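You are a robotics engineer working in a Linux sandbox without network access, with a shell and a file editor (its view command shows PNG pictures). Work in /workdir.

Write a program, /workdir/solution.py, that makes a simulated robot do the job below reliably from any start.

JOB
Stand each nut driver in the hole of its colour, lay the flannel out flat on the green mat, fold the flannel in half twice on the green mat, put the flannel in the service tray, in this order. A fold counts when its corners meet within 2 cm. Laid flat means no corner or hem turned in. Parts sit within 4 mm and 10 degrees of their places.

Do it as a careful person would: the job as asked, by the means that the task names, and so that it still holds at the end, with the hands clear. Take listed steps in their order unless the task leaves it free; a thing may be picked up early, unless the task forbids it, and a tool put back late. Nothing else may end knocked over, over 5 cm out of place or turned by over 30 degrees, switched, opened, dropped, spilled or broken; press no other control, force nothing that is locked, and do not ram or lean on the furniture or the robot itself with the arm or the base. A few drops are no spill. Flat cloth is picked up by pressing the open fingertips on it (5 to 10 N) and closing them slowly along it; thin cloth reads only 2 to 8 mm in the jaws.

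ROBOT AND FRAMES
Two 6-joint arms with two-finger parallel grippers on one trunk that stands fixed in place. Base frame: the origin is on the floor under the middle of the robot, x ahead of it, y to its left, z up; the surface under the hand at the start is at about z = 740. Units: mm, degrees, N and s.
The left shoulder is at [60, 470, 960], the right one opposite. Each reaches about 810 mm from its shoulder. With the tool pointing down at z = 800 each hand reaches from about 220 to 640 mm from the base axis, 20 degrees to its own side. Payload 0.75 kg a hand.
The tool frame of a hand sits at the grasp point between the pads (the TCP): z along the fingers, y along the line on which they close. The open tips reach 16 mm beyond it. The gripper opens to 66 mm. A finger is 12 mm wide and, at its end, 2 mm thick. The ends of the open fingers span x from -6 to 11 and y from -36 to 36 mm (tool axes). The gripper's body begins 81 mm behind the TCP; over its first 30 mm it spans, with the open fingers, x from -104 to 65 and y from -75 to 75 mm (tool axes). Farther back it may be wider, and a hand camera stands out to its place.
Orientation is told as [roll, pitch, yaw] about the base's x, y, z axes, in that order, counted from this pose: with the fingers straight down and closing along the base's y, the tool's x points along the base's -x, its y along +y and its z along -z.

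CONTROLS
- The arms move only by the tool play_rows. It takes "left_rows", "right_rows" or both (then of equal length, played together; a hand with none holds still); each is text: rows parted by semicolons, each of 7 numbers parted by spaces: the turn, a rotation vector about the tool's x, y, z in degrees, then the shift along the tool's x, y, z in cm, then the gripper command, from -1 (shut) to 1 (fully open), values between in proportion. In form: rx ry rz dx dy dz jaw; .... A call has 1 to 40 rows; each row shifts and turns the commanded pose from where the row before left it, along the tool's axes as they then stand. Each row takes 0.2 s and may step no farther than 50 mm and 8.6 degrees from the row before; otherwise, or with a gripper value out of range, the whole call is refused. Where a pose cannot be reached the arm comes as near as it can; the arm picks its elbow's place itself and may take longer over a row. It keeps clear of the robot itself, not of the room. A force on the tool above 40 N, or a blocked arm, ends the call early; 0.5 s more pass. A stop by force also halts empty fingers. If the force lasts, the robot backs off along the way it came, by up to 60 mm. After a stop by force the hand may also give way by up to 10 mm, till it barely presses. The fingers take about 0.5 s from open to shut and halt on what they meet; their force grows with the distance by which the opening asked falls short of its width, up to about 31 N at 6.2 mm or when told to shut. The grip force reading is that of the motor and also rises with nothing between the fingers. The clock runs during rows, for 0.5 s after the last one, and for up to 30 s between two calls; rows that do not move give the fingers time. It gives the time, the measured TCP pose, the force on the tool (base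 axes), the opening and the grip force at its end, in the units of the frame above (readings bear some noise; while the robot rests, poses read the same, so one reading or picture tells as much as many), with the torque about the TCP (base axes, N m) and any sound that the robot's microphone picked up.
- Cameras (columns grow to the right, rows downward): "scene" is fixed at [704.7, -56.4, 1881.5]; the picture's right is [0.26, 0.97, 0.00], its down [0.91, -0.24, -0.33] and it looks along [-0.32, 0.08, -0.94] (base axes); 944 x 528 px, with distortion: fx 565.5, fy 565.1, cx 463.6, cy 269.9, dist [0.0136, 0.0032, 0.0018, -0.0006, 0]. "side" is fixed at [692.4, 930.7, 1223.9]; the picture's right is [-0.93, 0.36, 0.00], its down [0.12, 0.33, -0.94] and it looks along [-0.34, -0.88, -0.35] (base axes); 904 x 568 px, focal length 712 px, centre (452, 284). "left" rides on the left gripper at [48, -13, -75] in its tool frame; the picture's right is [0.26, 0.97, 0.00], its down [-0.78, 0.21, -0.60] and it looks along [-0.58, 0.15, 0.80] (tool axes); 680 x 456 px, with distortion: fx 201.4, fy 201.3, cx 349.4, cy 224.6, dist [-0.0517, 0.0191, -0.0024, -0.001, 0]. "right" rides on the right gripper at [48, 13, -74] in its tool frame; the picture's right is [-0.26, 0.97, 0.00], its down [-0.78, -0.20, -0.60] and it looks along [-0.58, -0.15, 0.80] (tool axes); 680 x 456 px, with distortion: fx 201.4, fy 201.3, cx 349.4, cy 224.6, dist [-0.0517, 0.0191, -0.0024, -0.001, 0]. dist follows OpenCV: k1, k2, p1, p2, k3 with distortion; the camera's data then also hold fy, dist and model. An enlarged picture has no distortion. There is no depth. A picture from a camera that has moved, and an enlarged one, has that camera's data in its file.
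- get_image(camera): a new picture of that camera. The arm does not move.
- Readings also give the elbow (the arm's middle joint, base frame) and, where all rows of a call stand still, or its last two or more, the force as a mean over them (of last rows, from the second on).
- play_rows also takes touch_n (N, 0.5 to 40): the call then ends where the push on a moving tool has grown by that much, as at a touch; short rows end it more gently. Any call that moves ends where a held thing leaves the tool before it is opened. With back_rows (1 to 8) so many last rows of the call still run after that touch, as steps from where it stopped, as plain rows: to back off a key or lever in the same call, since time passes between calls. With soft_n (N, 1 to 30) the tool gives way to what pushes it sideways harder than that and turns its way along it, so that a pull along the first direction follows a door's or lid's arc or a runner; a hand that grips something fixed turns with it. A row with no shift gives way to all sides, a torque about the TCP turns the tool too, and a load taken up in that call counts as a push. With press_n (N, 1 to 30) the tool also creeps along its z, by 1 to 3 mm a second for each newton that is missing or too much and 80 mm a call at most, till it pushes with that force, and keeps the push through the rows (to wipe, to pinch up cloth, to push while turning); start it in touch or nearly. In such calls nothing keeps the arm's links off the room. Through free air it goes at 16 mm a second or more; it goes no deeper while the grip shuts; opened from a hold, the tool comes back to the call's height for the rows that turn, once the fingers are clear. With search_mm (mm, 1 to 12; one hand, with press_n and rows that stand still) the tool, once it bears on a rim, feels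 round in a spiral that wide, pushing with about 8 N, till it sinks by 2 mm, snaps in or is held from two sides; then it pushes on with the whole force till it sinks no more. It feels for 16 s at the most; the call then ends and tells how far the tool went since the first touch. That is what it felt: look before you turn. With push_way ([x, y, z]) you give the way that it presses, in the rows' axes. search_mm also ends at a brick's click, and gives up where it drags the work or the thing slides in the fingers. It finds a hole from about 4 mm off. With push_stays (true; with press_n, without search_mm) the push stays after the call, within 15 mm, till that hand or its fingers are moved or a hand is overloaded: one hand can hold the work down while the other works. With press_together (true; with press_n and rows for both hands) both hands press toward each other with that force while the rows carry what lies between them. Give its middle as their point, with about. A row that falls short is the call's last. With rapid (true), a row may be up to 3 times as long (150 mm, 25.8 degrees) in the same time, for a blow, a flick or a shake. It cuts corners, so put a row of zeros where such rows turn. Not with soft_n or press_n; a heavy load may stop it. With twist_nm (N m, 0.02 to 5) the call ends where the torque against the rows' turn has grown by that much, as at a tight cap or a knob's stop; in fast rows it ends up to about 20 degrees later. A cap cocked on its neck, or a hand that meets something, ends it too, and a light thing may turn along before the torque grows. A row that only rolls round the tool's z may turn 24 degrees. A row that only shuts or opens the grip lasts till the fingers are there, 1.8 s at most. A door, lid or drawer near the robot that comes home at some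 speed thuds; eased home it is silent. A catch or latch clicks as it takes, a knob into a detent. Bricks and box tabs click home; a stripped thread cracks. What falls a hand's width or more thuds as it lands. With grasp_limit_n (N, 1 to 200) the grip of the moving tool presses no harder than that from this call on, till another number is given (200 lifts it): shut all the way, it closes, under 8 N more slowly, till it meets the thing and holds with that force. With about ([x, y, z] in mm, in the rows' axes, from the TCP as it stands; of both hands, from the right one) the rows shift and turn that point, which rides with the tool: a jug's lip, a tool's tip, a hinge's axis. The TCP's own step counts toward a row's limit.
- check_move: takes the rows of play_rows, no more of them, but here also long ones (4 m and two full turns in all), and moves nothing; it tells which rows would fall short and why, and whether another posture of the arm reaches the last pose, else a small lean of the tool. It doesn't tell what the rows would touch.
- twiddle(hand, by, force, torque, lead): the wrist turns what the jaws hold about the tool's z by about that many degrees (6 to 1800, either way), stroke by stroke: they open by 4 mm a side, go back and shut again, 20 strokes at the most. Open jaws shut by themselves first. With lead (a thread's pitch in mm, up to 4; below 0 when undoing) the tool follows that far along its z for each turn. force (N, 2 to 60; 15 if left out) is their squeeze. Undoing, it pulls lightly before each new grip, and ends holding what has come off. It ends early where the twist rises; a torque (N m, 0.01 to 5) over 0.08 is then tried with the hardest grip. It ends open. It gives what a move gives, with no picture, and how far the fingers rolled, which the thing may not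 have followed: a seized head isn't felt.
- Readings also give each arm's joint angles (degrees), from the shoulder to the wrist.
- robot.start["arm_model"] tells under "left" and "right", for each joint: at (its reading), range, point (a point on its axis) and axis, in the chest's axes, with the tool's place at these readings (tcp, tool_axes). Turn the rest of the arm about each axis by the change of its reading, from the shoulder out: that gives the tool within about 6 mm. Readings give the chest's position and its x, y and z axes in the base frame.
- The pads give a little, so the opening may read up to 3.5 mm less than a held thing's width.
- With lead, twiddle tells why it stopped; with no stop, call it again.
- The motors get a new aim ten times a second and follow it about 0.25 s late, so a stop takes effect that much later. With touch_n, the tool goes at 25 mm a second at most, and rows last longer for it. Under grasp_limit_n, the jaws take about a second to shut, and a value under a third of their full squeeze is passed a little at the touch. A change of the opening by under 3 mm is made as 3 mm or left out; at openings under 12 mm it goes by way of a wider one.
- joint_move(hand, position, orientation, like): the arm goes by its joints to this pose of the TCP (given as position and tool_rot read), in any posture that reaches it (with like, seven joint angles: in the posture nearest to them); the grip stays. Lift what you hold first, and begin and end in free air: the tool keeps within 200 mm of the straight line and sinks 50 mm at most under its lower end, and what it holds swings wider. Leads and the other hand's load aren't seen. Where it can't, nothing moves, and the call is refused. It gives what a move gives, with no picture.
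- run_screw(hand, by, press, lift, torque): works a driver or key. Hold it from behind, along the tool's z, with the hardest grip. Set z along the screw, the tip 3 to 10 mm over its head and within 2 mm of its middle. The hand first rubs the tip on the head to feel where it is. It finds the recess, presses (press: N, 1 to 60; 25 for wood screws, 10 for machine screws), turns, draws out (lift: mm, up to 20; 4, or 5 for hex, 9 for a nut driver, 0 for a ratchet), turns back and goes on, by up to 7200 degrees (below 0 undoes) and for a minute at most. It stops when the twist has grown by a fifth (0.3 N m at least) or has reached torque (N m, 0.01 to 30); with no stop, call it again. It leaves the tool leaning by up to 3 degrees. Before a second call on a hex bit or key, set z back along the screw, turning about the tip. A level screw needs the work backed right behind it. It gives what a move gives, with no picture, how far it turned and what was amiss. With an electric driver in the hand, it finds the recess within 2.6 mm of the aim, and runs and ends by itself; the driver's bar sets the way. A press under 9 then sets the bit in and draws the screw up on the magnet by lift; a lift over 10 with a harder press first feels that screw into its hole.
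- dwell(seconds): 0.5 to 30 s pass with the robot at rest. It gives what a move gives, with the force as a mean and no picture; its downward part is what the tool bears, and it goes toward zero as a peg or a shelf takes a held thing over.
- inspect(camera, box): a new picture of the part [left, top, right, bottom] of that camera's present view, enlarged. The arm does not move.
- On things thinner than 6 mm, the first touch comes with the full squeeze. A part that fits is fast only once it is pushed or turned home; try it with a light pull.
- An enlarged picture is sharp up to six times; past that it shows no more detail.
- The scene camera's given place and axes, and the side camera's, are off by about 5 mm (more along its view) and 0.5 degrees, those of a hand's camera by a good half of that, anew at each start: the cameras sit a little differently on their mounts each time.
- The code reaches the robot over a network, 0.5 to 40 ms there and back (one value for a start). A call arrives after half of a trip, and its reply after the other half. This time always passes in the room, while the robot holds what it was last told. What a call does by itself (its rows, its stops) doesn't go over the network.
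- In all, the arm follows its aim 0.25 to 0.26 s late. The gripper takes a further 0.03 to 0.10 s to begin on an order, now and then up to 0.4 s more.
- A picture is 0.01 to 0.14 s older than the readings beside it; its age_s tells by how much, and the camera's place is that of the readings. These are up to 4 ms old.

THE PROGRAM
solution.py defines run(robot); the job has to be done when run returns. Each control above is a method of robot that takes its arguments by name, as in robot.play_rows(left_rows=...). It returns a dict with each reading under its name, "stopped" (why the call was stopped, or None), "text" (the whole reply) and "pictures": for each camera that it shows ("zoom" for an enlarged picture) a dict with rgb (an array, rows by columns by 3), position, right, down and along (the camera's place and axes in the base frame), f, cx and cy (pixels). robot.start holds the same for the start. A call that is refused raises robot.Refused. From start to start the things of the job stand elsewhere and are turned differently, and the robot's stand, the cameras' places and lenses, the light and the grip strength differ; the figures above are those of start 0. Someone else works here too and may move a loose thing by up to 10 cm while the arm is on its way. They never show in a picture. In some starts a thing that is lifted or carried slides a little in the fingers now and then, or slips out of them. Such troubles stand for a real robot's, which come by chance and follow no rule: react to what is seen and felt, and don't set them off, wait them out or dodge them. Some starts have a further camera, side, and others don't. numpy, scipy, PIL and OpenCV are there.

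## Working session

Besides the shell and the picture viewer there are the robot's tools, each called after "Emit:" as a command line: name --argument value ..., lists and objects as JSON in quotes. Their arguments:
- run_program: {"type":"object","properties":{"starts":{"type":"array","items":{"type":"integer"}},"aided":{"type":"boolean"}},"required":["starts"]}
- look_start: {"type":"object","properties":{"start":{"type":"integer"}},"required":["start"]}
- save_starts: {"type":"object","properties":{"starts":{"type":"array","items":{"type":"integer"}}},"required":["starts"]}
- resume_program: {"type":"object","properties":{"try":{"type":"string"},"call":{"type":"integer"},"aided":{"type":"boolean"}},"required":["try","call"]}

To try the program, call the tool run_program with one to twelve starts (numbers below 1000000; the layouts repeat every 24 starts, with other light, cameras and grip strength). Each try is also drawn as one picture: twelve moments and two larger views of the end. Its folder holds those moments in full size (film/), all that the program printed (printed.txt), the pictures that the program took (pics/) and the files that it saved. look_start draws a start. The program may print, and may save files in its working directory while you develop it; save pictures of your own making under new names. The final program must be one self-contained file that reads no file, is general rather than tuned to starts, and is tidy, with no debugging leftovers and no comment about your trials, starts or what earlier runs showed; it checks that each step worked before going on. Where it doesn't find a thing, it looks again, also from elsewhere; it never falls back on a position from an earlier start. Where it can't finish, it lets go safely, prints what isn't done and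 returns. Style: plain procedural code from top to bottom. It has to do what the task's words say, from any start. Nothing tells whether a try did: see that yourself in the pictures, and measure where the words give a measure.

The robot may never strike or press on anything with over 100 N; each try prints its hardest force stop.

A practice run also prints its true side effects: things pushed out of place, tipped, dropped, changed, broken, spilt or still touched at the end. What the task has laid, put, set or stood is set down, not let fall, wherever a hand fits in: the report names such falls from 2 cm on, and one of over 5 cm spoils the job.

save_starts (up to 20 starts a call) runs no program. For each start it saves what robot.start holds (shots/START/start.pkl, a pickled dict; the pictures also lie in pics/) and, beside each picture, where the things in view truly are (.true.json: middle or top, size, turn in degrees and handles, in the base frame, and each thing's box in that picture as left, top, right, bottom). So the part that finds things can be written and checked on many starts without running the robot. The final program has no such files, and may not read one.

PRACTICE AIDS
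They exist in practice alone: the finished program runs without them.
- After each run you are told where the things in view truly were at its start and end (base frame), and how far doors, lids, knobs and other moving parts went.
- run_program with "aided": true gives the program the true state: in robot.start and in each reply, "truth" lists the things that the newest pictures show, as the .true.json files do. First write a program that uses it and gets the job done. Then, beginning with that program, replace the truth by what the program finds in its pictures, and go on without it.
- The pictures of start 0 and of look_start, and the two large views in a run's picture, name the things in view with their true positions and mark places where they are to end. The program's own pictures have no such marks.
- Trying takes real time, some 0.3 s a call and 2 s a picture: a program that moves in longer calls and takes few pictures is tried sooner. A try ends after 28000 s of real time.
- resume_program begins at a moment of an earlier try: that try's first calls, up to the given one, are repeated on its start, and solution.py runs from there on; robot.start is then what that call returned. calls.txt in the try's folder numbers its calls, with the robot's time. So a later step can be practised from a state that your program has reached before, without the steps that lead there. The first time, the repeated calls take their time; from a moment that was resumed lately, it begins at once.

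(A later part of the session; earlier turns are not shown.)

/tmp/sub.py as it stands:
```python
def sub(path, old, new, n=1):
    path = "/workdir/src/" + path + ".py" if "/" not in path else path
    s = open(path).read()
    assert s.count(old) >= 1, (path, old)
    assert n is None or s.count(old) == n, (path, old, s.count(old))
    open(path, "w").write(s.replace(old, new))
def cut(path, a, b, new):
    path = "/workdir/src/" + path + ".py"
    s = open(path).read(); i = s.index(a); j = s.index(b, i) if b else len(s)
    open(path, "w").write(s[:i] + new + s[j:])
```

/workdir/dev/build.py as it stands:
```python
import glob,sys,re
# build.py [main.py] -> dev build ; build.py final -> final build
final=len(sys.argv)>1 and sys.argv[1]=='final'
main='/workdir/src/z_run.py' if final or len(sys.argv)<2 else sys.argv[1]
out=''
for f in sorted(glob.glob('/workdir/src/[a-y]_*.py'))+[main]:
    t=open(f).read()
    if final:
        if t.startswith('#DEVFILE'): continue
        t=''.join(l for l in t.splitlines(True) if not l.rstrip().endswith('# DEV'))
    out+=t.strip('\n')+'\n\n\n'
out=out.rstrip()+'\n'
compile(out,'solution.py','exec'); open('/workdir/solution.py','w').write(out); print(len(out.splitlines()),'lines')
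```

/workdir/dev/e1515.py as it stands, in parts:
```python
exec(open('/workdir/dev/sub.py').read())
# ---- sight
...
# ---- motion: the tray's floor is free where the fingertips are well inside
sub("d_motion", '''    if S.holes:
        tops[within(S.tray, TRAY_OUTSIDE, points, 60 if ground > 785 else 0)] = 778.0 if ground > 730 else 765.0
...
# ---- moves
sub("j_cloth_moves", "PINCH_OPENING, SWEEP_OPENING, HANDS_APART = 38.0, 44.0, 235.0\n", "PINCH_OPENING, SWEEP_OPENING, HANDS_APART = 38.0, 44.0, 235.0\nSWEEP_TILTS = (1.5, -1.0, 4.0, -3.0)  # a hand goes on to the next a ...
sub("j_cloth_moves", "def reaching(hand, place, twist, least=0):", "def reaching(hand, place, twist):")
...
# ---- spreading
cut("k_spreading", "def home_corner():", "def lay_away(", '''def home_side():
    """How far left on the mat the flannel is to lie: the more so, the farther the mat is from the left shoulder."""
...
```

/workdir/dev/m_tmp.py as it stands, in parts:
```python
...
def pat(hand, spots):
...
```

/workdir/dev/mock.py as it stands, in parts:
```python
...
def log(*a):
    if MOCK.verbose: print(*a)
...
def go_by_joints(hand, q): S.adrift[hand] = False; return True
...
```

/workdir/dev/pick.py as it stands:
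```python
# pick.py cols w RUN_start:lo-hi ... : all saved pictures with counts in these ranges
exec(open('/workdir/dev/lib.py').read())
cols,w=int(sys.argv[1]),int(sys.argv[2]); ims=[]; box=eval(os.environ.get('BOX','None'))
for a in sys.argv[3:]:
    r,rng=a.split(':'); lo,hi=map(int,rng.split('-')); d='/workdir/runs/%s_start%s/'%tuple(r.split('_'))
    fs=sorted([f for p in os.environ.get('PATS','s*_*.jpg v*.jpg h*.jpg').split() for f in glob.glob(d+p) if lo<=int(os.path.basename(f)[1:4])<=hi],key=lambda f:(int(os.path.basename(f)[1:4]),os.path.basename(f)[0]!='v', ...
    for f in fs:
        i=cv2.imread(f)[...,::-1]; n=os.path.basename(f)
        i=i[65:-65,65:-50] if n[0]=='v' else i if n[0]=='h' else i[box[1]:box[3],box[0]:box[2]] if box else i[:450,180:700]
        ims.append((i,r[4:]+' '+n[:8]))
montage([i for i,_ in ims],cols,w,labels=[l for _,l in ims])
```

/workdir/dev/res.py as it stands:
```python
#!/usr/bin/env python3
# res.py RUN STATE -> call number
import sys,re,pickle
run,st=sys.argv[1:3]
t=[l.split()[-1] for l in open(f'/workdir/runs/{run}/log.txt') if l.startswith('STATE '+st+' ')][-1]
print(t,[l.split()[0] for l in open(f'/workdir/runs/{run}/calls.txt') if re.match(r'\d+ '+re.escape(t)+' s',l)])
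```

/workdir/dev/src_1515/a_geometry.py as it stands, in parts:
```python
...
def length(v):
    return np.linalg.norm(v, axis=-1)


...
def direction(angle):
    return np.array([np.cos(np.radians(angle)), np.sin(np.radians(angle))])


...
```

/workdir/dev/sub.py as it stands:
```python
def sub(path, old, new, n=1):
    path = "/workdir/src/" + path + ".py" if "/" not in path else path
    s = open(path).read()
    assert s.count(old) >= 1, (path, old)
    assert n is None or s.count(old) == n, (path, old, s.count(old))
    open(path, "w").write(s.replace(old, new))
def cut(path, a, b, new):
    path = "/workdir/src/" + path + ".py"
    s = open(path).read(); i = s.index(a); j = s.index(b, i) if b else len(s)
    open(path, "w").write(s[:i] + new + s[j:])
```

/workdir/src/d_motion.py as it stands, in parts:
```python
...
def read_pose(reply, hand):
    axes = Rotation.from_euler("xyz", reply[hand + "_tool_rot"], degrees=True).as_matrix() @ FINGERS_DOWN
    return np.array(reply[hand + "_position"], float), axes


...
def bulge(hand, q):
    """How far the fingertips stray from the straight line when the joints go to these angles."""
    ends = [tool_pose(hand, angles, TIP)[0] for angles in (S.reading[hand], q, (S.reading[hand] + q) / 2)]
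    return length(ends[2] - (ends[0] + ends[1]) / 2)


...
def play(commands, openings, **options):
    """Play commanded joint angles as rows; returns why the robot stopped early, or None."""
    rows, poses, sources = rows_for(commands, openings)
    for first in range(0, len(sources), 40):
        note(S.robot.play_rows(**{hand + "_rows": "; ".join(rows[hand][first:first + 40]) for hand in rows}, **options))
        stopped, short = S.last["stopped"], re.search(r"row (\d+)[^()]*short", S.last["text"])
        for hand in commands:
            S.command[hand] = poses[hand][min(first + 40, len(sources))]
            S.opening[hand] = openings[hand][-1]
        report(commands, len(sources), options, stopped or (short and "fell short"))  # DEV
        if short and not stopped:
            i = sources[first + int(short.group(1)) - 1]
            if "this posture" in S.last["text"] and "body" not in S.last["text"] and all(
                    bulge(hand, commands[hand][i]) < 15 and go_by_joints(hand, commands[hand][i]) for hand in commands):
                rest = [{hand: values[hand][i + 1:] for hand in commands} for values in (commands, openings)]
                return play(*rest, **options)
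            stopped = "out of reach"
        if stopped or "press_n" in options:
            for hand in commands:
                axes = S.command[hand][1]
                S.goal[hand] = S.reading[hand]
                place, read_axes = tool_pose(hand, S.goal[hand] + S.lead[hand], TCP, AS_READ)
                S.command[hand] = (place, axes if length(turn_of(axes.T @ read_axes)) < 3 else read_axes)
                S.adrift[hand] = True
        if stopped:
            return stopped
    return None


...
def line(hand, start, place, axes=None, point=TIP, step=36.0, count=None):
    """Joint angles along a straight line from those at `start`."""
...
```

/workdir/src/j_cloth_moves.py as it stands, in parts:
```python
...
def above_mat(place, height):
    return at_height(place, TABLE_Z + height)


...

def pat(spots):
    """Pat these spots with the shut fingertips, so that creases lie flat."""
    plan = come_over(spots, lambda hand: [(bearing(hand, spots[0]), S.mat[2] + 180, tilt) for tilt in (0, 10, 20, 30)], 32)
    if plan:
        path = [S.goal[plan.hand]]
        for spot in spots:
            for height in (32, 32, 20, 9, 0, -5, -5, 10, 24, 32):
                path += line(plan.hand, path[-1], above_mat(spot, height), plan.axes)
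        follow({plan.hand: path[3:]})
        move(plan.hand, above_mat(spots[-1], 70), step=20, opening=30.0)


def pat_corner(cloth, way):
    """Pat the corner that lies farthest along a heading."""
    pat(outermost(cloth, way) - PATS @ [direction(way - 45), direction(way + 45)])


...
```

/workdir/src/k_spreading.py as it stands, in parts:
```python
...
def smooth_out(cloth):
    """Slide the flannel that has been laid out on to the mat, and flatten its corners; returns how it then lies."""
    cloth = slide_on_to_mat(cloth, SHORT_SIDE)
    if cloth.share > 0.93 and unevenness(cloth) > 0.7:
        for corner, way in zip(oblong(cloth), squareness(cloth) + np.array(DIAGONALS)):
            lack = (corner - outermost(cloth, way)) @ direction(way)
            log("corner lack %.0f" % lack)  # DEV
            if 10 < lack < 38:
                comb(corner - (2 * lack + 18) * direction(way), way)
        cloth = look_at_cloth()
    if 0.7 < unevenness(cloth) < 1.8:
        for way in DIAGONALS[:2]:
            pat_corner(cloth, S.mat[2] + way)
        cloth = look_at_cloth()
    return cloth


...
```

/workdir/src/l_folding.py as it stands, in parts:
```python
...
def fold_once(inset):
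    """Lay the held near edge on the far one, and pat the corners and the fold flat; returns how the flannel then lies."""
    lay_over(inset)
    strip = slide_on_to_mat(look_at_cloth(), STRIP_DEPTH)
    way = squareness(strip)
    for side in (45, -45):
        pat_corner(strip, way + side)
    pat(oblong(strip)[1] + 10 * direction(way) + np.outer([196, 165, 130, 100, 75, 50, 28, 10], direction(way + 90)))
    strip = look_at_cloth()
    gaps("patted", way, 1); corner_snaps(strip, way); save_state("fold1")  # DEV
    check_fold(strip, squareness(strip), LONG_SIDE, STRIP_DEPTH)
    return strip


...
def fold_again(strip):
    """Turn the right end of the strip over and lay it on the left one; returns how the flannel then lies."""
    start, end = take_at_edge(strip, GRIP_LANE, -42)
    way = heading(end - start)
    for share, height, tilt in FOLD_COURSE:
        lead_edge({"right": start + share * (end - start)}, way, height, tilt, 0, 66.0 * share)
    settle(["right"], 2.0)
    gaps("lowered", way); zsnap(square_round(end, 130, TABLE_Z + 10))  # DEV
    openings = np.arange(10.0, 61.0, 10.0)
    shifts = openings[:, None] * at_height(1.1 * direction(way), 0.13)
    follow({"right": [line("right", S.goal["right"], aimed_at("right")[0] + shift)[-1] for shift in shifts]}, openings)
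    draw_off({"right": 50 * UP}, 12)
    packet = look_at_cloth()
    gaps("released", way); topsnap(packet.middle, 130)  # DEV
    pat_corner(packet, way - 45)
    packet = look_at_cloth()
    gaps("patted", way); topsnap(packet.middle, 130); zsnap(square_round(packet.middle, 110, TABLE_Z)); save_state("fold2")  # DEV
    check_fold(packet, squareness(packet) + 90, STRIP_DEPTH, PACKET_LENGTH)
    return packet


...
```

```bash
cd /workdir && grep -rhoE "(out of reach|fell short|fall short|falls short)[^|]{0,260}" runs/*/log.txt runs/*/printed.txt runs/*/calls.txt 2>/dev/null | sed -E 's/[0-9]+(\.[0-9]+)?/N/g' | cut -c1-260 | sort | uniq -c | sort -rn | head -30; cat src/g_standing.py
```

```text
    112 fell short
     31 out of reach, approached as far as the arm can: row N (row N: the arm can't take that pose from this posture; short by N mm and N degrees) left joints allow a turn about the tool's z of: [N, -N]
     30 out of reach, approached as far as the arm can: row N (row N: the arm would meet the robot's body; short by N mm and N degrees) right joints allow a turn about the tool's z of: [N, -N]
     30 out of reach, approached as far as the arm can: row N (row N: the arm can't take that pose from this posture; short by N mm and N degrees) left joints allow a turn about the tool's z of: [N, -N] right joints allow a turn about the tool's z of: [N, -N]
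     14 out of reach
      4 out of reach, approached as far as the arm can: row N (row N: the arm would meet the robot's body; short by N mm and N degrees) left joints allow a turn about the tool's z of: [N, -N]
      3 out of reach, approached as far as the arm can: row N (row N: the arm would meet the robot's body; short by N mm and N degrees) right joints allow a turn about the tool's z of: [N, N]
      3 out of reach, approached as far as the arm can: row N (row N: the arm can't take that pose from this posture; short by N mm and N degrees) right joints allow a turn about the tool's z of: [N, -N]
      2 out of reach, approached as far as the arm can: row N (row N: the arm can't take that pose from this posture; short by N mm and N degrees) left joints allow a turn about the tool's z of: [N, -N] right joints allow a turn about the tool's z of: [N, -N] s
      1 out of reach, approached as far as the arm can: row N (row N: the arm would meet the robot's body; short by N mm and N degrees) right joints allow a turn about the tool's z of: [N, N] stops so far: N
      1 out of reach, approached as far as the arm can: row N (row N: the arm would meet the robot's body; short by N mm and N degrees) left joints allow a turn about the tool's z of: [N, -N] right joints allow a turn about the tool's z of: [N, N] stops so far: N,
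      1 out of reach, approached as far as the arm can: row N (row N: the arm would meet the robot's body; short by N mm and N degrees) left joints allow a turn about the tool's z of: [N, -N] right joints allow a turn about the tool's z of: [N, N] stops so far: N
      1 out of reach, approached as far as the arm can: row N (row N: the arm would meet the robot's body; short by N mm and N degrees) left joints allow a turn about the tool's z of: [N, -N] right joints allow a turn about the tool's z of: [N, N] stops so far: 
      1 out of reach, approached as far as the arm can: row N (row N: the arm would meet the robot's body; short by N mm and N degrees) left joints allow a turn about the tool's z of: [N, -N] right joints allow a turn about the tool's z of: [N, -N] stops so far:
      1 out of reach, approached as far as the arm can: row N (row N: the arm would meet the robot's body; short by N mm and N degrees) left joints allow a turn about the tool's z of: [N, -N] right joints allow a turn about the tool's z of: [N, -N]
      1 out of reach, approached as far as the arm can: row N (row N: the arm can't take that pose from this posture; short by N mm and N degrees) left joints allow a turn about the tool's z of: [N, -N] right joints allow a turn about the tool's z of: [N, -N] 
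      1 out of reach, approached as far as the arm can: row N (row N: the arm can't take that pose from this posture; short by N mm and N degrees) left joints allow a turn about the tool's z of: [N, -N] right joints allow a turn about the tool's z of: [N, -N
      1 out of reach, approached as far as the arm can: row N (row N: joint N, N at its end (N is at the shoulder); short by N mm and N degrees) left joints allow a turn about the tool's z of: [N, -N] right joints allow a turn about the tool's z of: [N, N]
      1 out of reach, approached as far as the arm can: row N (row N: joint N at its end (N is at the shoulder); short by N mm and N degrees) left joints allow a turn about the tool's z of: [N, -N]
      1 fall short: row N (row N: joint N at its end (N is at the shoulder); short by N mm and N degrees; no clear posture reaches the last pose from here) dict_keys(['stopped', 'text', 'left hand would fall short', 'truth', 'pictures'])
def look_for_drivers():
    """Look from above for all drivers that don't stand yet."""
    park(HANDS, tray_corners(60))
    camera = take_close_up("scene", tray_corners(30))
    S.lying = {colour: find_driver(camera, colour, from_frame(S.tray, [-130, 0]), 190)
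               for colour in COLOURS if colour not in S.standing}
    log("lying", {c: d and np.r_[d.middle, d.heading] for c, d in S.lying.items()})  # DEV


def search_driver(colour):
    """Look for a lying driver in the tray and round it, from above and then with the hands."""
    look_for_drivers()
    driver = S.lying[colour]
    for x, y in ((0, 0), (0, -1), (1, 0), (0, 1), (1, -1), (1, 1)):
        centre = from_frame(S.tray, [-130 + 220 * x, 220 * y])
        driver = driver or find_driver(take_close_up("scene", square_round(centre, 220, TABLE_Z)), colour, centre, 150)
    for x, y in ((-170, 0), (-170, -90), (-170, 90), (-80, 0), (-80, -90), (-80, 90), (-130, -230), (80, 0)):
        centre = from_frame(S.tray, [x, y])
        hand = min(HANDS, key=lambda hand: distance_from(hand, centre))
        options = postures(hand, at_height(centre, 900), tool_axes(bearing(hand, centre), -5), margin=2)
        if options and not driver:
            park([other_hand(hand)], mat_corners())
            travel(hand, max(options, key=lambda q: q[4]), FULLY_OPEN)
            driver = find_driver(take_picture(hand), colour, centre, 110)
    return driver


def draw_clear(driver):
    """With the shut fingertips on its handle, draw a driver that no hand can grip away from the rail."""
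    back = at_height(-direction(S.tray[2]), 0)
    top = driver.middle - 5 * back + 5 * UP
    options = ((hand, q) for hand in sorted(HANDS, key=lambda hand: distance_from(hand, top)) for lean in (30, 40, 20)
               for q in postures(hand, top, tool_axes(S.tray[2], lean), TIP, 1) if elbow_room(hand, q) > -4 and q[4] > 0)
    hand, q = next(options, (None, None))
    if hand and within(S.tray, ((-120, -157), (-25, 157)), top):
        park([other_hand(hand)], mat_corners())
        travel(hand, line(hand, q, top + 40 * UP + 20 * back)[-1], 0.0)
        move(hand, top + 16 * UP, step=10)
        settle([hand], 2.0)
        move(hand, top, step=5)
        move(hand, top + 70 * back, step=8)
        move(hand, top + 80 * back + 60 * UP, step=15)


def pick_up_driver(colour):
    """Grip a driver by its handle and lift it; returns the grip, or None."""
    driver = S.lying.get(colour)
    for _ in range(6):
        driver = driver or search_driver(colour)
        if not driver:
            return None
        grip = plan_grip(driver, colour)
        if not grip:
            draw_clear(driver)
            driver = None
            continue
        hand, axes = grip.hand, tool_axes(driver.heading + grip.roll, grip.lean)
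        park([other_hand(hand)], mat_corners())
        above = grip_place(driver) + 65 * UP + at_height(20 * unit(axes[:2, 0]), 0)
        travel(hand, line(hand, grip.posture, above, point=grip.point)[-1], FULLY_OPEN, 835)
        camera = take_picture(hand)
        expected, driver = driver, find_driver(camera, colour, driver.middle, 40)
        log("look", colour, expected, driver and np.r_[driver.middle - expected.middle, driver.heading])  # DEV
        if driver and length(driver.middle - expected.middle) < 12 and abs(wrap(driver.heading - expected.heading)) < 10:
            break
    else:
        return None
    S.lying[colour] = None
    place, axes = grip_place(driver), tool_axes(driver.heading + grip.roll, grip.lean)
    move(hand, place + 28 * UP, axes, grip.point, 12, 38.0)
    settle([hand], 2.0, grip.point)
    move(hand, place, axes, grip.point, 5, touch_n=14)
    if now_at(hand, grip.point)[0][2] < place[2] + 7:
        set_opening([hand], 0.0, 1)
        set_opening([hand], 0.0, 2)
    place, axes = now_at(hand, TCP)
    grip.way = axes.T @ at_height(direction(driver.heading), 0)
    grip.tip = axes.T @ (driver.middle - place) + (DRIVER_LENGTH - HANDLE_LENGTH / 2) * grip.way
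    grip.way[1] = grip.tip[1] = 0.0
    S.held = dict(vars(grip), colour=colour)  # DEV
    if not holds_driver(hand):
        set_opening([hand], 38.0)
    move(hand, aimed_at(hand)[0] + 50 * UP, step=15)
    anchor(hand)
    return grip if holds_driver(hand) else None


def holds_driver(hand):
    return 16 < width(hand) < 27


def carry_driver(grip, end):
    """Swing a held driver to a posture; returns whether it is there and still held."""
    load = [grip.tip, grip.tip - DRIVER_LENGTH * grip.way]
    for _ in range(3):
        stopped = follow({grip.hand: swing(grip.hand, S.goal[grip.hand], end, load, 12, 30)})
        if not stopped or not holds_driver(grip.hand):
            break
        move(grip.hand, aimed_at(grip.hand)[0] + 30 * UP, step=15)
        anchor(grip.hand)
    return not stopped and holds_driver(grip.hand)


def lay_driver(colour, grip):
    """Set a held driver down in the tray, to be gripped afresh."""
    hand, low = grip.hand, laying_posture(grip, free_slot(colour))
    low = grip.posture if low is None else low
    place, axes = tool_pose(hand, low, grip.point)
    if carry_driver(grip, line(hand, low, place + 55 * UP, point=grip.point)[-1]):
        move(hand, place + 25 * UP, axes, grip.point, 10)
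        move(hand, place + 2 * UP, axes, grip.point, 5, touch_n=14)
    set_opening([hand], 38.0)
    move(hand, aimed_at(hand)[0] + 50 * UP, step=15)


def lower_onto(hand, place, axes, tip):
    """Come down to a place with every joint from the same side each time, so that misses repeat."""
    high = line(hand, S.goal[hand], place + 11 * UP, axes, tip, 12)
    end = solve_near(hand, place, axes, high[-1], tip)
    back = high[-1] - end
    back = np.where(back < -0.05, -1, 1) * np.maximum(np.abs(back), 0.35)
    return follow({hand: high + [end + share * back for share in (1, 1, 0.7, 0.4, 0.15, 0)]})


def enter_hole(grip, hole, axes):
    """Bring the socket over a hole by sight and try it; returns whether it went in."""
    hand, aim, tries = grip.hand, hole.copy(), 0
    for look in range(10):
        lower_onto(hand, at_height(aim, RAIL_Z + 4), axes, grip.tip)
        camera = take_close_up(hand, square_round(hole, 26, RAIL_Z))
        seen = holds_driver(hand) and find_socket(camera, hole)
        if not seen:
            return False
        ray = unit(at_height(seen[1], RAIL_Z) - camera["position"])
        miss = seen[0] - meet_level(camera["position"], ray, now_at(hand, grip.tip)[0][2])[:2]
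        log("socket", "hole", seen[0] - hole, "miss", miss, "tip", now_at(hand, grip.tip)[0] - at_height(hole, RAIL_Z), S.size)  # DEV
        if length(miss) > 0.8 + 0.1 * look:
            aim = aim + 0.85 * miss
            if length(aim - hole) > 13:
                return False
            continue
        move(hand, at_height(aim, RAIL_Z - 13), axes, grip.tip, 4)
        height = now_at(hand, grip.tip)[0][2] - RAIL_Z
        log("tried", height, now_at(hand, grip.tip)[0] - aimed_at(hand, grip.tip)[0])  # DEV
        if height < -9.5:
            return True
        take_close_up(hand, square_round(hole, 26, RAIL_Z))  # DEV
        grip.tip, tries = grip.tip + 0.6 * (height + 1) * grip.way, tries + 1
        if tries == 3:
            break
    return False


def stand_driver(colour, grip):
    """Stand a held driver in its hole and let go; returns whether it was let go in the hole."""
    hand, hole = grip.hand, S.holes[colour]
    plan = plan_standing(hand, hole, grip.tip, grip.way, S.goal[hand])
    if plan is None:
        return False
    axes, before = tool_pose(hand, plan[1])[1], at_height(hole - 50 * direction(S.tray[2]), RAIL_Z + 35)
    if not carry_driver(grip, line(hand, plan[1], before, axes, grip.tip)[-1]):
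        return False
    move(hand, at_height(hole, RAIL_Z + 22), axes, grip.tip, 12)
    if enter_hole(grip, hole, axes):
        move(hand, at_height(aimed_at(hand, grip.tip)[0], RAIL_Z - HOLE_DEPTH + 3), axes, grip.tip, 6)
        tip = now_at(hand, grip.tip)[0]
        log("deep", tip - at_height(hole, RAIL_Z), tip - aimed_at(hand, grip.tip)[0])  # DEV
        take_close_up(hand, square_round(hole, 30, RAIL_Z))  # DEV
        if tip[2] < RAIL_Z - HOLE_DEPTH + 14 and length(tip - aimed_at(hand, grip.tip)[0]) < 11:
            set_opening([hand], 40.0)
            move(hand, aimed_at(hand)[0] - 55 * axes[:, 2], step=15)
            S.standing.add(colour)
            return True
    move(hand, at_height(aimed_at(hand, grip.tip)[0], RAIL_Z + 30), axes, grip.tip, 8)
    anchor(hand)
    move(hand, before, axes, grip.tip, 12)
    return False


def stand_drivers():
    look_for_drivers()
    for _ in range(5):
        for colour in COLOURS:
            grip = colour not in S.standing and pick_up_driver(colour)
            if grip and not (grip.stands and stand_driver(colour, grip)):
                log("FAILED", colour, width(grip.hand))  # DEV
                if holds_driver(grip.hand):
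                    lay_driver(colour, grip)
                look_for_drivers()
        if len(S.standing) == len(COLOURS):
            return
    raise Trouble("not standing: " + ", ".join(colour for colour in COLOURS if colour not in S.standing))
```

```bash
cd /workdir && cat > /tmp/e1.py <<'EOF'
exec(open('/workdir/dev/sub.py').read())
sub("d_motion", '''re.search(r"row (\\d+)[^()]*short", S.last["text"])''', '''re.search(r"row (\\d+):.*short", S.last["text"])''')
sub("d_motion", '''            if "this posture" in S.last["text"] and "body" not in S.last["text"] and all(
                    bulge(hand, commands[hand][i]) < 15 and go_by_joints(hand, commands[hand][i]) for hand in commands):''',
'''            if "body" not in S.last["text"] and all(
                    bulge(hand, commands[hand][i]) < 15 and go_by_joints(hand, commands[hand][i]) for hand in commands):''')
sub("d_motion", '''            stopped = "out of reach"
        if stopped or''', '''            stopped = "out of reach"
        if not stopped and "press_n" not in options and any(
                length(read_pose(S.last, hand)[0] - S.command[hand][0]) > 50 for hand in commands):
            stopped = "far from its command"
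            log("FAR FROM COMMAND")  # DEV
        if stopped or''')
sub("j_cloth_moves", '''def pat(spots):
    """Pat these spots with the shut fingertips, so that creases lie flat."""''', '''def pat(spots, layers):
    """Pat these spots with the shut fingertips, so that creases lie flat."""''')
sub("j_cloth_moves", '''path += line(plan.hand, path[-1], above_mat(spot, height), plan.axes)''', '''path += line(plan.hand, path[-1], above_mat(spot, height + 2 * (layers - 1)), plan.axes)''')
sub("j_cloth_moves", '''def pat_corner(cloth, way):''', '''def pat_corner(cloth, way, layers):''')
sub("j_cloth_moves", '''direction(way + 45)])''', '''direction(way + 45)], layers)''')
sub("k_spreading", '''pat_corner(cloth, S.mat[2] + way)''', '''pat_corner(cloth, S.mat[2] + way, 1)''')
sub("l_folding", '''pat_corner(strip, way + side)''', '''pat_corner(strip, way + side, 2)''')
sub("l_folding", '''direction(way + 90)))
    strip = look''', '''direction(way + 90)), 2)
    strip = look''')
sub("l_folding", '''pat_corner(packet, way - 45)''', '''pat_corner(packet, way - 45, 4)''')
EOF
python3 /tmp/e1.py; cat dev/mk.sh dev/fl.sh dev/x.sh; python3 dev/t61.py 0 5 2>&1 | tail -5; ls runs | tail -30
```

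```text
#!/bin/bash
# mk.sh RUN STATE 'python body' : build a resume main
cd /workdir; python3 dev/res.py $1 $2
{ echo "def run(robot):"; echo "    load_state(robot, '/workdir/runs/$1/$2.pkl'); note(robot.start); S.limit = 1e9"; echo "    try:"; echo "$3" | sed 's/^/        /'; echo "    except Exception as e:"; echo "        import traceback; log(traceback.format_exc()); print('EXC', repr(e)[:100])"; } > dev/m_tmp.py
python3 dev/build.py dev/m_tmp.py
#!/bin/bash
# fl.sh RUNNO starts... : short fold and stow log
r=$1; shift
for s in "$@"; do echo "== $s"; grep -a "^GAPS\|^ROLL\|^LAID\|^FOLDED\|^TURNED\|^turn \|^MISHAP fold\|CLOSE STOP\|^HELD fold\|^FOLD AT\|^slide\|passed its\|short$\|^MOVED\|Error\|^Trouble\|^STATE flat\|^STATE after" /workdir/runs/${r}_start$s/log.txt | sed 's/^\[ *[0-9]* *\([0-9]*\).*fell short/short@\1/; s/^\[ *[0-9]* *\([0-9]*\).*passed its.*/FORCE@\1/; s/^ *TEXT.*//; s/array//g; s/  */ /g' | cut -c1-130; done
#!/bin/bash
cd /workdir; d=$(ls -d runs/[0-9]* | tail -1); date; grep -a "^GAPS\|^T4\|^TIPS\|^HELD\|^END\|TEXT\|Error\|short$" $d/log.txt | cut -c1-200; r=$(basename $d); PATS="${PATS:-h*.jpg}" python3 dev/pick.py ${1:-6} ${2:-320} ${r/start/}:0-999
   !! right travel park jump 7 q3 21 room 158 [ -1.2 -32.1 128.8   1.9  81.5   0.4]
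   !! left travel take_jutting_end jump 7 q3 92 room -5 [-20.4  45.8  92.3 -83.2  54.4  46.4]
   !! left move take_jutting_end jump 2 q3 86 room -5 [-26.7  48.7  85.8 -84.6  50.7  40.4]
   !! left take_jutting_end draw_into_tray jump 2 q3 87 room -7 [-24.3  47.6  88.7 -84.3  52.1  42.9]
   rows s 227.2
091_start53
091_start54
091_start55
091_start58
091_start62
091_start66
091_start68
092_start50
092_start54
092_start68
093_start72
093_start73
093_start74
093_start75
093_start76
093_start77
093_start78
093_start79
093_start82
093_start86
093_start90
093_start92
094_start5
095_start5
096_start5
097_start5
098_start5
099_start5
100_start5
101_start79
```

```bash
cd /workdir && cat > dev/fl.sh <<'EOF'
#!/bin/bash
# fl.sh RUNNO starts... : short fold and stow log
r=$1; shift
for s in "$@"; do echo "== $s"; grep -a "^GAPS\|^FOLDED\|^EDGE\|^PACKET\|^far edge\|^MISHAP fold\|^MISHAP stow\|CLOSE STOP\|^HELD fold\|^slide\|passed its\|short$\|^MOVED\|Error\|^Trouble\|^STATE flat\|^STATE after\|FAR FROM\|SWEEP MISS\|^wall end" /workdir/runs/${r}_start$s/log.txt | sed 's/^\[ *[0-9]* *\([0-9]*\).*fell short/short@\1/; s/^\[ *[0-9]* *\([0-9]*\).*passed its.*/FORCE@\1/; s/^ *TEXT.*//; s/array//g; s/np.float64//g; s/\(\.[0-9]\)[0-9]*/\1/g; s/  */ /g' | cut -c1-130; done
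EOF
bash dev/mk.sh 053_start5 flat 'S.side = True
real = check_fold
def lenient(*a):
    try: real(*a)
    except Mishap as m: log("MISHAP fold (ignored)", m)
globals()["check_fold"] = lenient
cloth = look_at_cloth()
inset = take_near_edge(cloth)
packet = fold_again(fold_once(inset))
stow_flannel()'
```

```text
204.7 ['125', '126']
2602 lines
```

Emit:
resume_program --try "053_start5" --call 126 --aided true

```text
start 5: the program ran to its end; ended at 491 s after 192 calls; force stops 0; side effects: none; picture: runs/102_start5/film.png
truly, at the start (base frame, mm): service tray middle [513.0, 232.0, 769.0], turned -90.0 degrees; red nut driver middle [494.0, 163.0, 756.0], turned -90.0 degrees; orange nut driver middle [493.0, 347.0, 756.0], turned -90.0 degrees; yellow nut driver middle [493.0, 117.0, 756.0], turned -90.0 degrees; green nut driver middle [493.0, 255.0, 756.0], turned -90.0 degrees; blue nut driver middle [494.0, 301.0, 756.0], turned -90.0 degrees; black nut driver middle [493.0, 209.0, 756.0], turned -90.0 degrees; flannel middle [542.0, -197.0, 764.0], its own corners [[618.0, -202.0, 741.0], [539.0, -300.0, 741.0], [455.0, -277.0, 743.0], [613.0, -91.0, 741.0]], 19% lying open; green mat top [540.0, -178.0, 740.0], turned -90.0 degrees; service tray top [492.0, 232.0, 746.0], turned -90.0 degrees
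truly, at the end (base frame, mm): service tray middle [513.0, 232.0, 769.0], turned -90.0 degrees; red nut driver middle [502.0, 110.0, 756.0], turned -90.0 degrees; orange nut driver middle [493.0, 351.0, 756.0], turned -90.0 degrees; yellow nut driver middle [495.0, 87.0, 756.0], turned -90.0 degrees; blue nut driver middle [492.0, 327.0, 756.0], turned -90.0 degrees; black nut driver middle [502.0, 159.0, 756.0], turned -89.0 degrees; flannel middle [469.0, 212.0, 762.0], its own corners [[397.0, 118.0, 747.0], [448.0, 197.0, 769.0], [389.0, 117.0, 758.0], [387.0, 126.0, 752.0]], 24% lying open; green mat top [540.0, -178.0, 740.0], turned -90.0 degrees; service tray top [492.0, 232.0, 746.0], turned -90.0 degrees; folded blue work t-shirt middle [564.0, 571.0, 769.0], turned -89.0 degrees; folded blue work t-shirt middle [581.0, 576.0, 749.0], turned -91.0 degrees
```

```bash
cd /workdir; bash dev/fl.sh 102 5; cat runs/102_start5/printed.txt; PATS='h*.jpg v*.jpg' python3 dev/pick.py 7 270 102_5:0-999
```

```text
== 5
far edge [[ 1.8 0.7]
GAPS1 lowered [-44, -33, 13] [-24, 25, 39] 3d 57
GAPS1 released [-51, -26, 3] [-6, 10, 19] 3d 57
GAPS1 combed [6, -19, 13] [15, 7, 13] 3d 24
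GAPS1 patted [7, -16, 12] [9, -2, 2] 3d 21
FOLDED? [397.2 171.8 393.6 154.7] [170.4 168.2] [396.1 170.7] share 0.5
EDGE 396.0 -112.9 -166.3 0.1
slide [ -1. -117.6] -0.1 ('right', ([ 437.2, -263.4]), 0)
EDGE 396.0 -109.6 -283.4 0.1
HELD fold 10.0 30.5
GAPS2 lowered [-94, 36, 4] [-8, -6, 37] [-16, -7, 10] 3d 101 xy 101
GAPS2 released [-90, 49, 4] [10, -4, 14] [-14, -9, 9] 3d 114 xy 113
GAPS2 patted [-90, 49, 4] [10, -5, 11] [-11, -12, 6] 3d 114 xy 114
FOLDED? [169.2 198.6 161.7 200.2] [202. 200.5] [199.9 170.2] share 0.2
PACKET [199.8 170.3] fold at [-96.5 -77.6] way -90 inside -331
GAPS2 look [-90, 48, 4] [10, -5, 11] [-11, -12, 6] 3d 114 xy 114
EDGE 199.7 -98.6 -77.6 0.0
slide [ -1.7 -206.4] -0.0 ('right', ([ 439.3, -174.7]), 0)
EDGE 199.7 -93.1 -284.9 0.9
HELD fold 3.4 32.2
wall end [-160. -145.] 62.0
GAPS2 wall [-84, 36, 22] [10, -4, 10] [-10, -12, 6] 3d 103 xy 103
PACKET [188.1 166.4] fold at [-70.3 326.9] way 95 inside 73
GAPS2 look [-81, 45, 21] [10, -5, 10] [-11, -11, 6] 3d 104 xy 103
HELD fold 8.7 31.8
GAPS2 drag [-69, 57, 32] [3, -6, 7] [-12, -11, 3] 3d 99 xy 96
GAPS2 drag [-73, 60, 31] [-1, -8, 10] [-10, -8, 5] 3d 101 xy 99
GAPS2 drag [-74, 60, 25] [-1, -8, 10] [-10, -8, 5] 3d 101 xy 100
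PACKET [187.8 162.8] fold at [-64.7 487.2] way 86 inside 234
GAPS2 look [-82, 45, 22] [2, -8, 11] [-7, -11, 5] 3d 100 xy 99
FOLDED? [164. 196.1 150.1 172.6] [180.2 194.4] [187.8 162.8] share 0.2
MISHAP fold (ignored) the corners of a fold do not meet
```

View /workdir/dev/v.jpg

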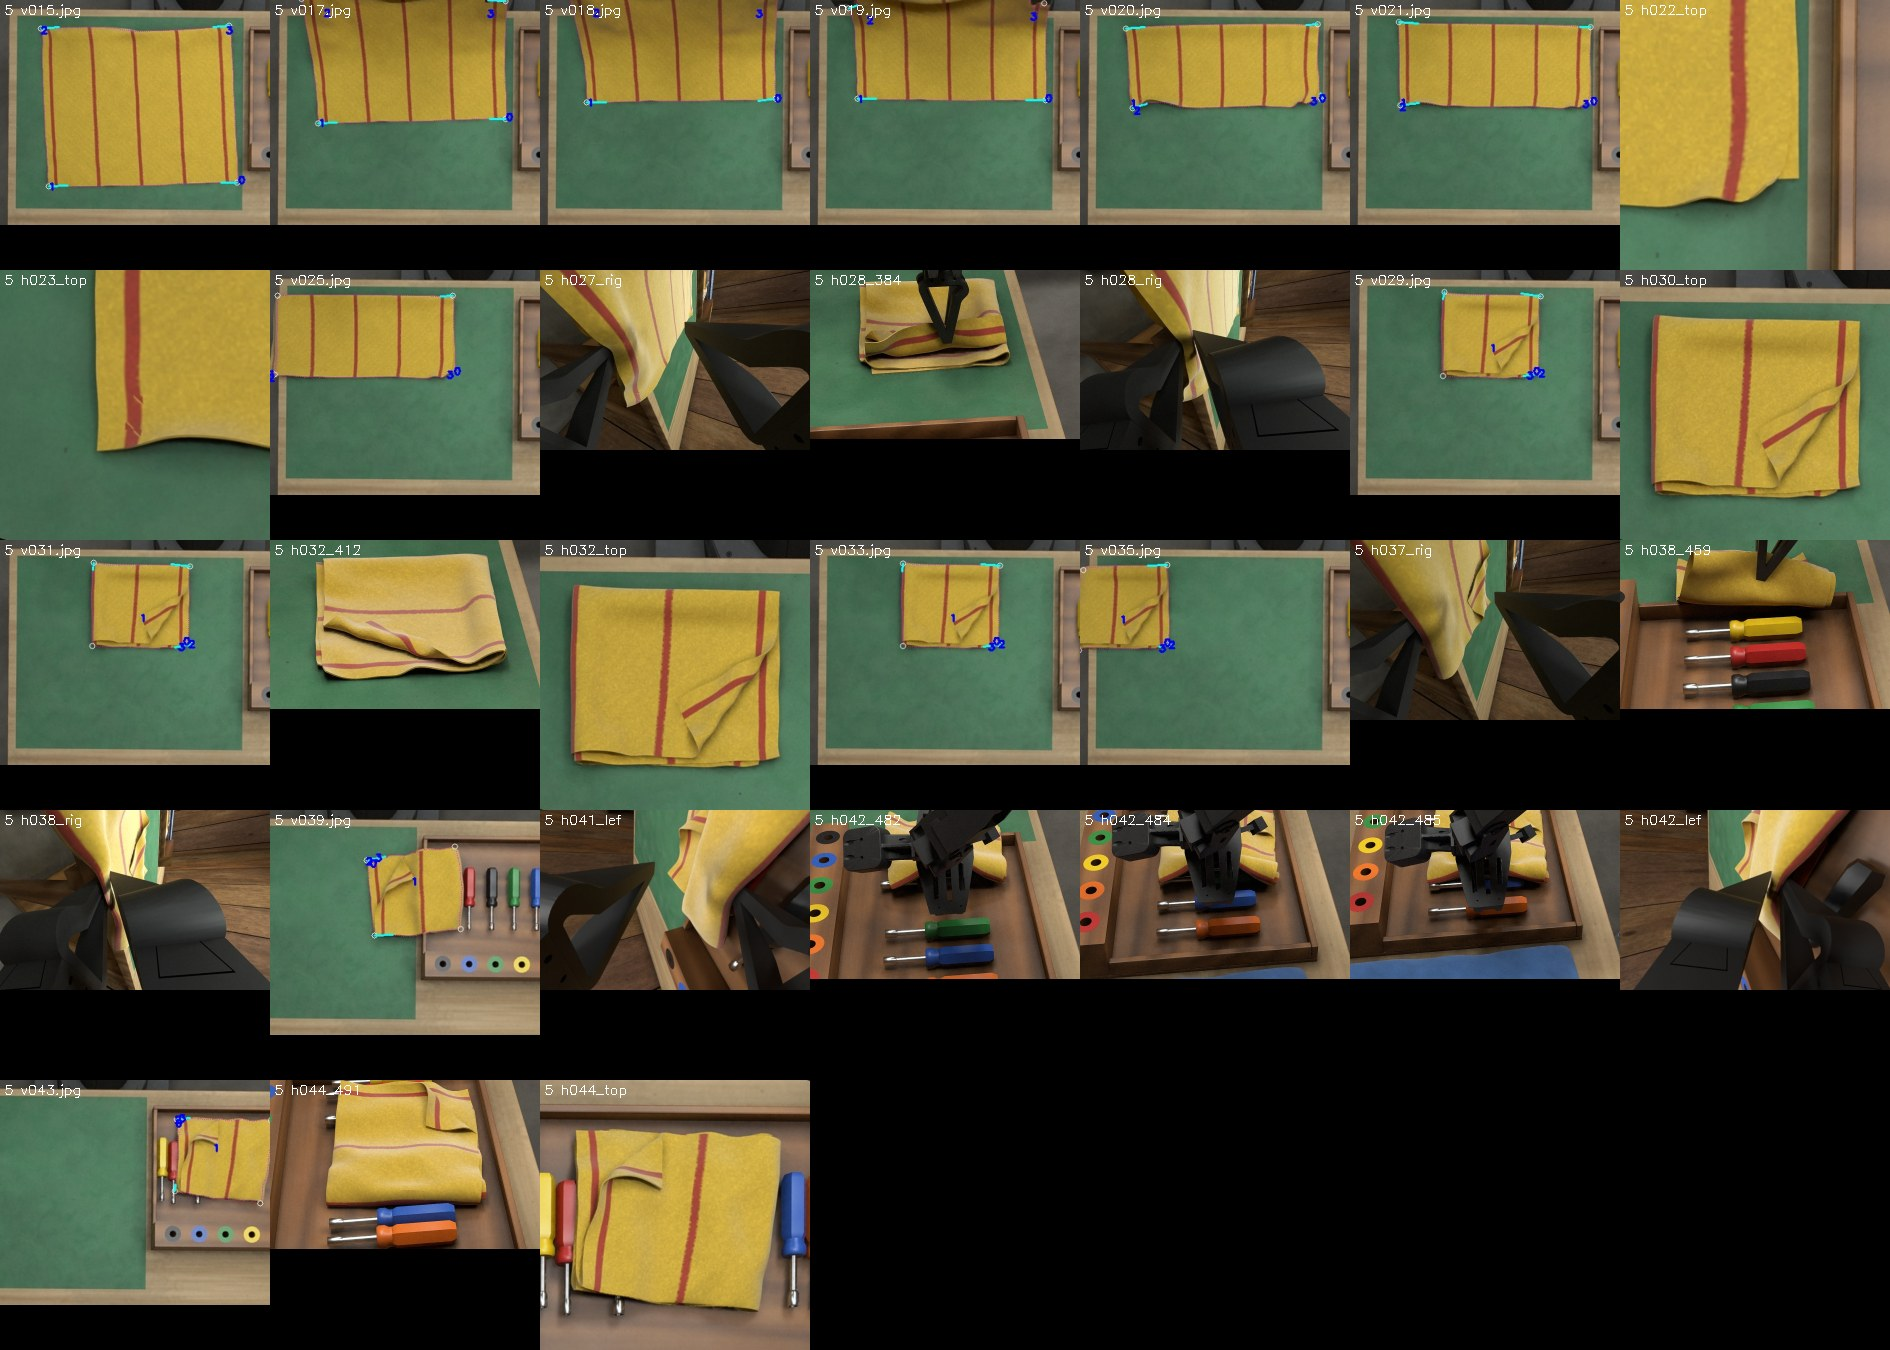

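```bash
cd /workdir && for r in 094 095 096 097 098 099 100; do echo "== $r"; grep -a "^GAPS\|^HELD fold\|^EDGE\|^lane\|^LANE" runs/${r}_start5/log.txt | cut -c1-120; done; grep -n "lane\|LANE" dev/x1.py | head -30
```

```text
== 094
GAPS1 lowered [-37, -35, 19] [-24, 11, 42] 3d 54
GAPS1 released [-39, -29, 3] [-2, -5, 17] 3d 49
GAPS1 combing [16, -33, 0] [17, -5, 0] 3d 37
GAPS1 combed [27, -26, 2] [18, -3, 0] 3d 38
GAPS1 patted [25, -25, 0] [20, -3, 0] 3d 35
GAPS1 slid [25, -25, 0] [20, -3, 0] 3d 35
GAPS1 slid [26, -25, 0] [-15, -7, 7] 3d 36
GAPS1 slid [27, -24, 0] [-19, 1, 1] 3d 36
GAPS1 slid [26, -25, 0] [-21, 8, 5] 3d 36
HELD fold 59.7 0.0
GAPS2 held [220, -48, 139] [246, -22, 139] [25, 16, 21] 3d 283 xy 247
== 095
HELD fold 2.4 31.9
GAPS2 held [-390, -1, 13] [-400, -18, 7] [-26, -25, 0] 3d 400 xy 400
GAPS2 released [-140, -12, 9] [-124, -28, 14] [-20, -29, 0] 3d 141 xy 141
== 096
HELD fold 2.2 31.3
GAPS2 held [370, -10, 17] [396, 15, 17] [3, 21, 11] 3d 396 xy 396
GAPS2 released [-13, 7, 13] [-1, -12, 17] [-21, -26, 0] 3d 37 xy 35
== 097
HELD fold 2.1 30.9
GAPS2 held [370, -10, 20] [396, 15, 20] [5, 22, 8] 3d 396 xy 396
GAPS2 released [-9, 6, 11] [12, -11, 9] [-22, -27, 0] 3d 38 xy 37
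== 098
HELD fold 2.5 31.0
GAPS2 held [362, -10, 30] [387, 16, 29] [3, 28, 4] 3d 388 xy 387
GAPS2 released [-103, 64, 5] [13, -10, 12] [-21, -26, 0] 3d 138 xy 138
== 099
HELD fold 2.4 32.0
GAPS2 held [376, -8, 16] [401, 19, 15] [4, 18, 11] 3d 401 xy 401
GAPS2 released [-11, 4, 12] [-3, -17, 15] [-17, -28, 0] 3d 35 xy 33
== 100
HELD fold 2.4 32.1
GAPS2 held [374, -8, 18] [399, 19, 17] [2, 18, 11] 3d 399 xy 399
GAPS2 released [7, 5, 9] [20, -17, 7] [-14, -27, 0] 3d 40 xy 39
```

```bash
cd /workdir && python3 - <<'EOF'
import cv2, glob, numpy as np
fs = sorted(glob.glob('runs/102_start5/h0[23]*'))
print(fs)
sel = [f for f in fs if any(k in f for k in ('h027','h028','h030','h032'))]
ims=[cv2.resize(cv2.imread(f),(620,int(620*cv2.imread(f).shape[0]/cv2.imread(f).shape[1]))) for f in sel]
H=max(i.shape[0] for i in ims); ims=[np.pad(i,((0,H-i.shape[0]),(0,0),(0,0))) for i in ims]
while len(ims)%3: ims.append(np.zeros_like(ims[0]))
cv2.imwrite('dev/v.jpg', np.vstack([np.hstack(ims[i:i+3]) for i in range(0,len(ims),3)]))
EOF
```

```text
['runs/102_start5/h022_top.jpg', 'runs/102_start5/h023_top.jpg', 'runs/102_start5/h027_right.jpg', 'runs/102_start5/h028_384.jpg', 'runs/102_start5/h028_right.jpg', 'runs/102_start5/h030_top.jpg', 'runs/102_start5/h032_412.jpg', 'runs/102_start5/h032_top.jpg', 'runs/102_start5/h037_right.jpg', 'runs/102_start5/h038_459.jpg', 'runs/102_start5/h038_right.jpg']
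```

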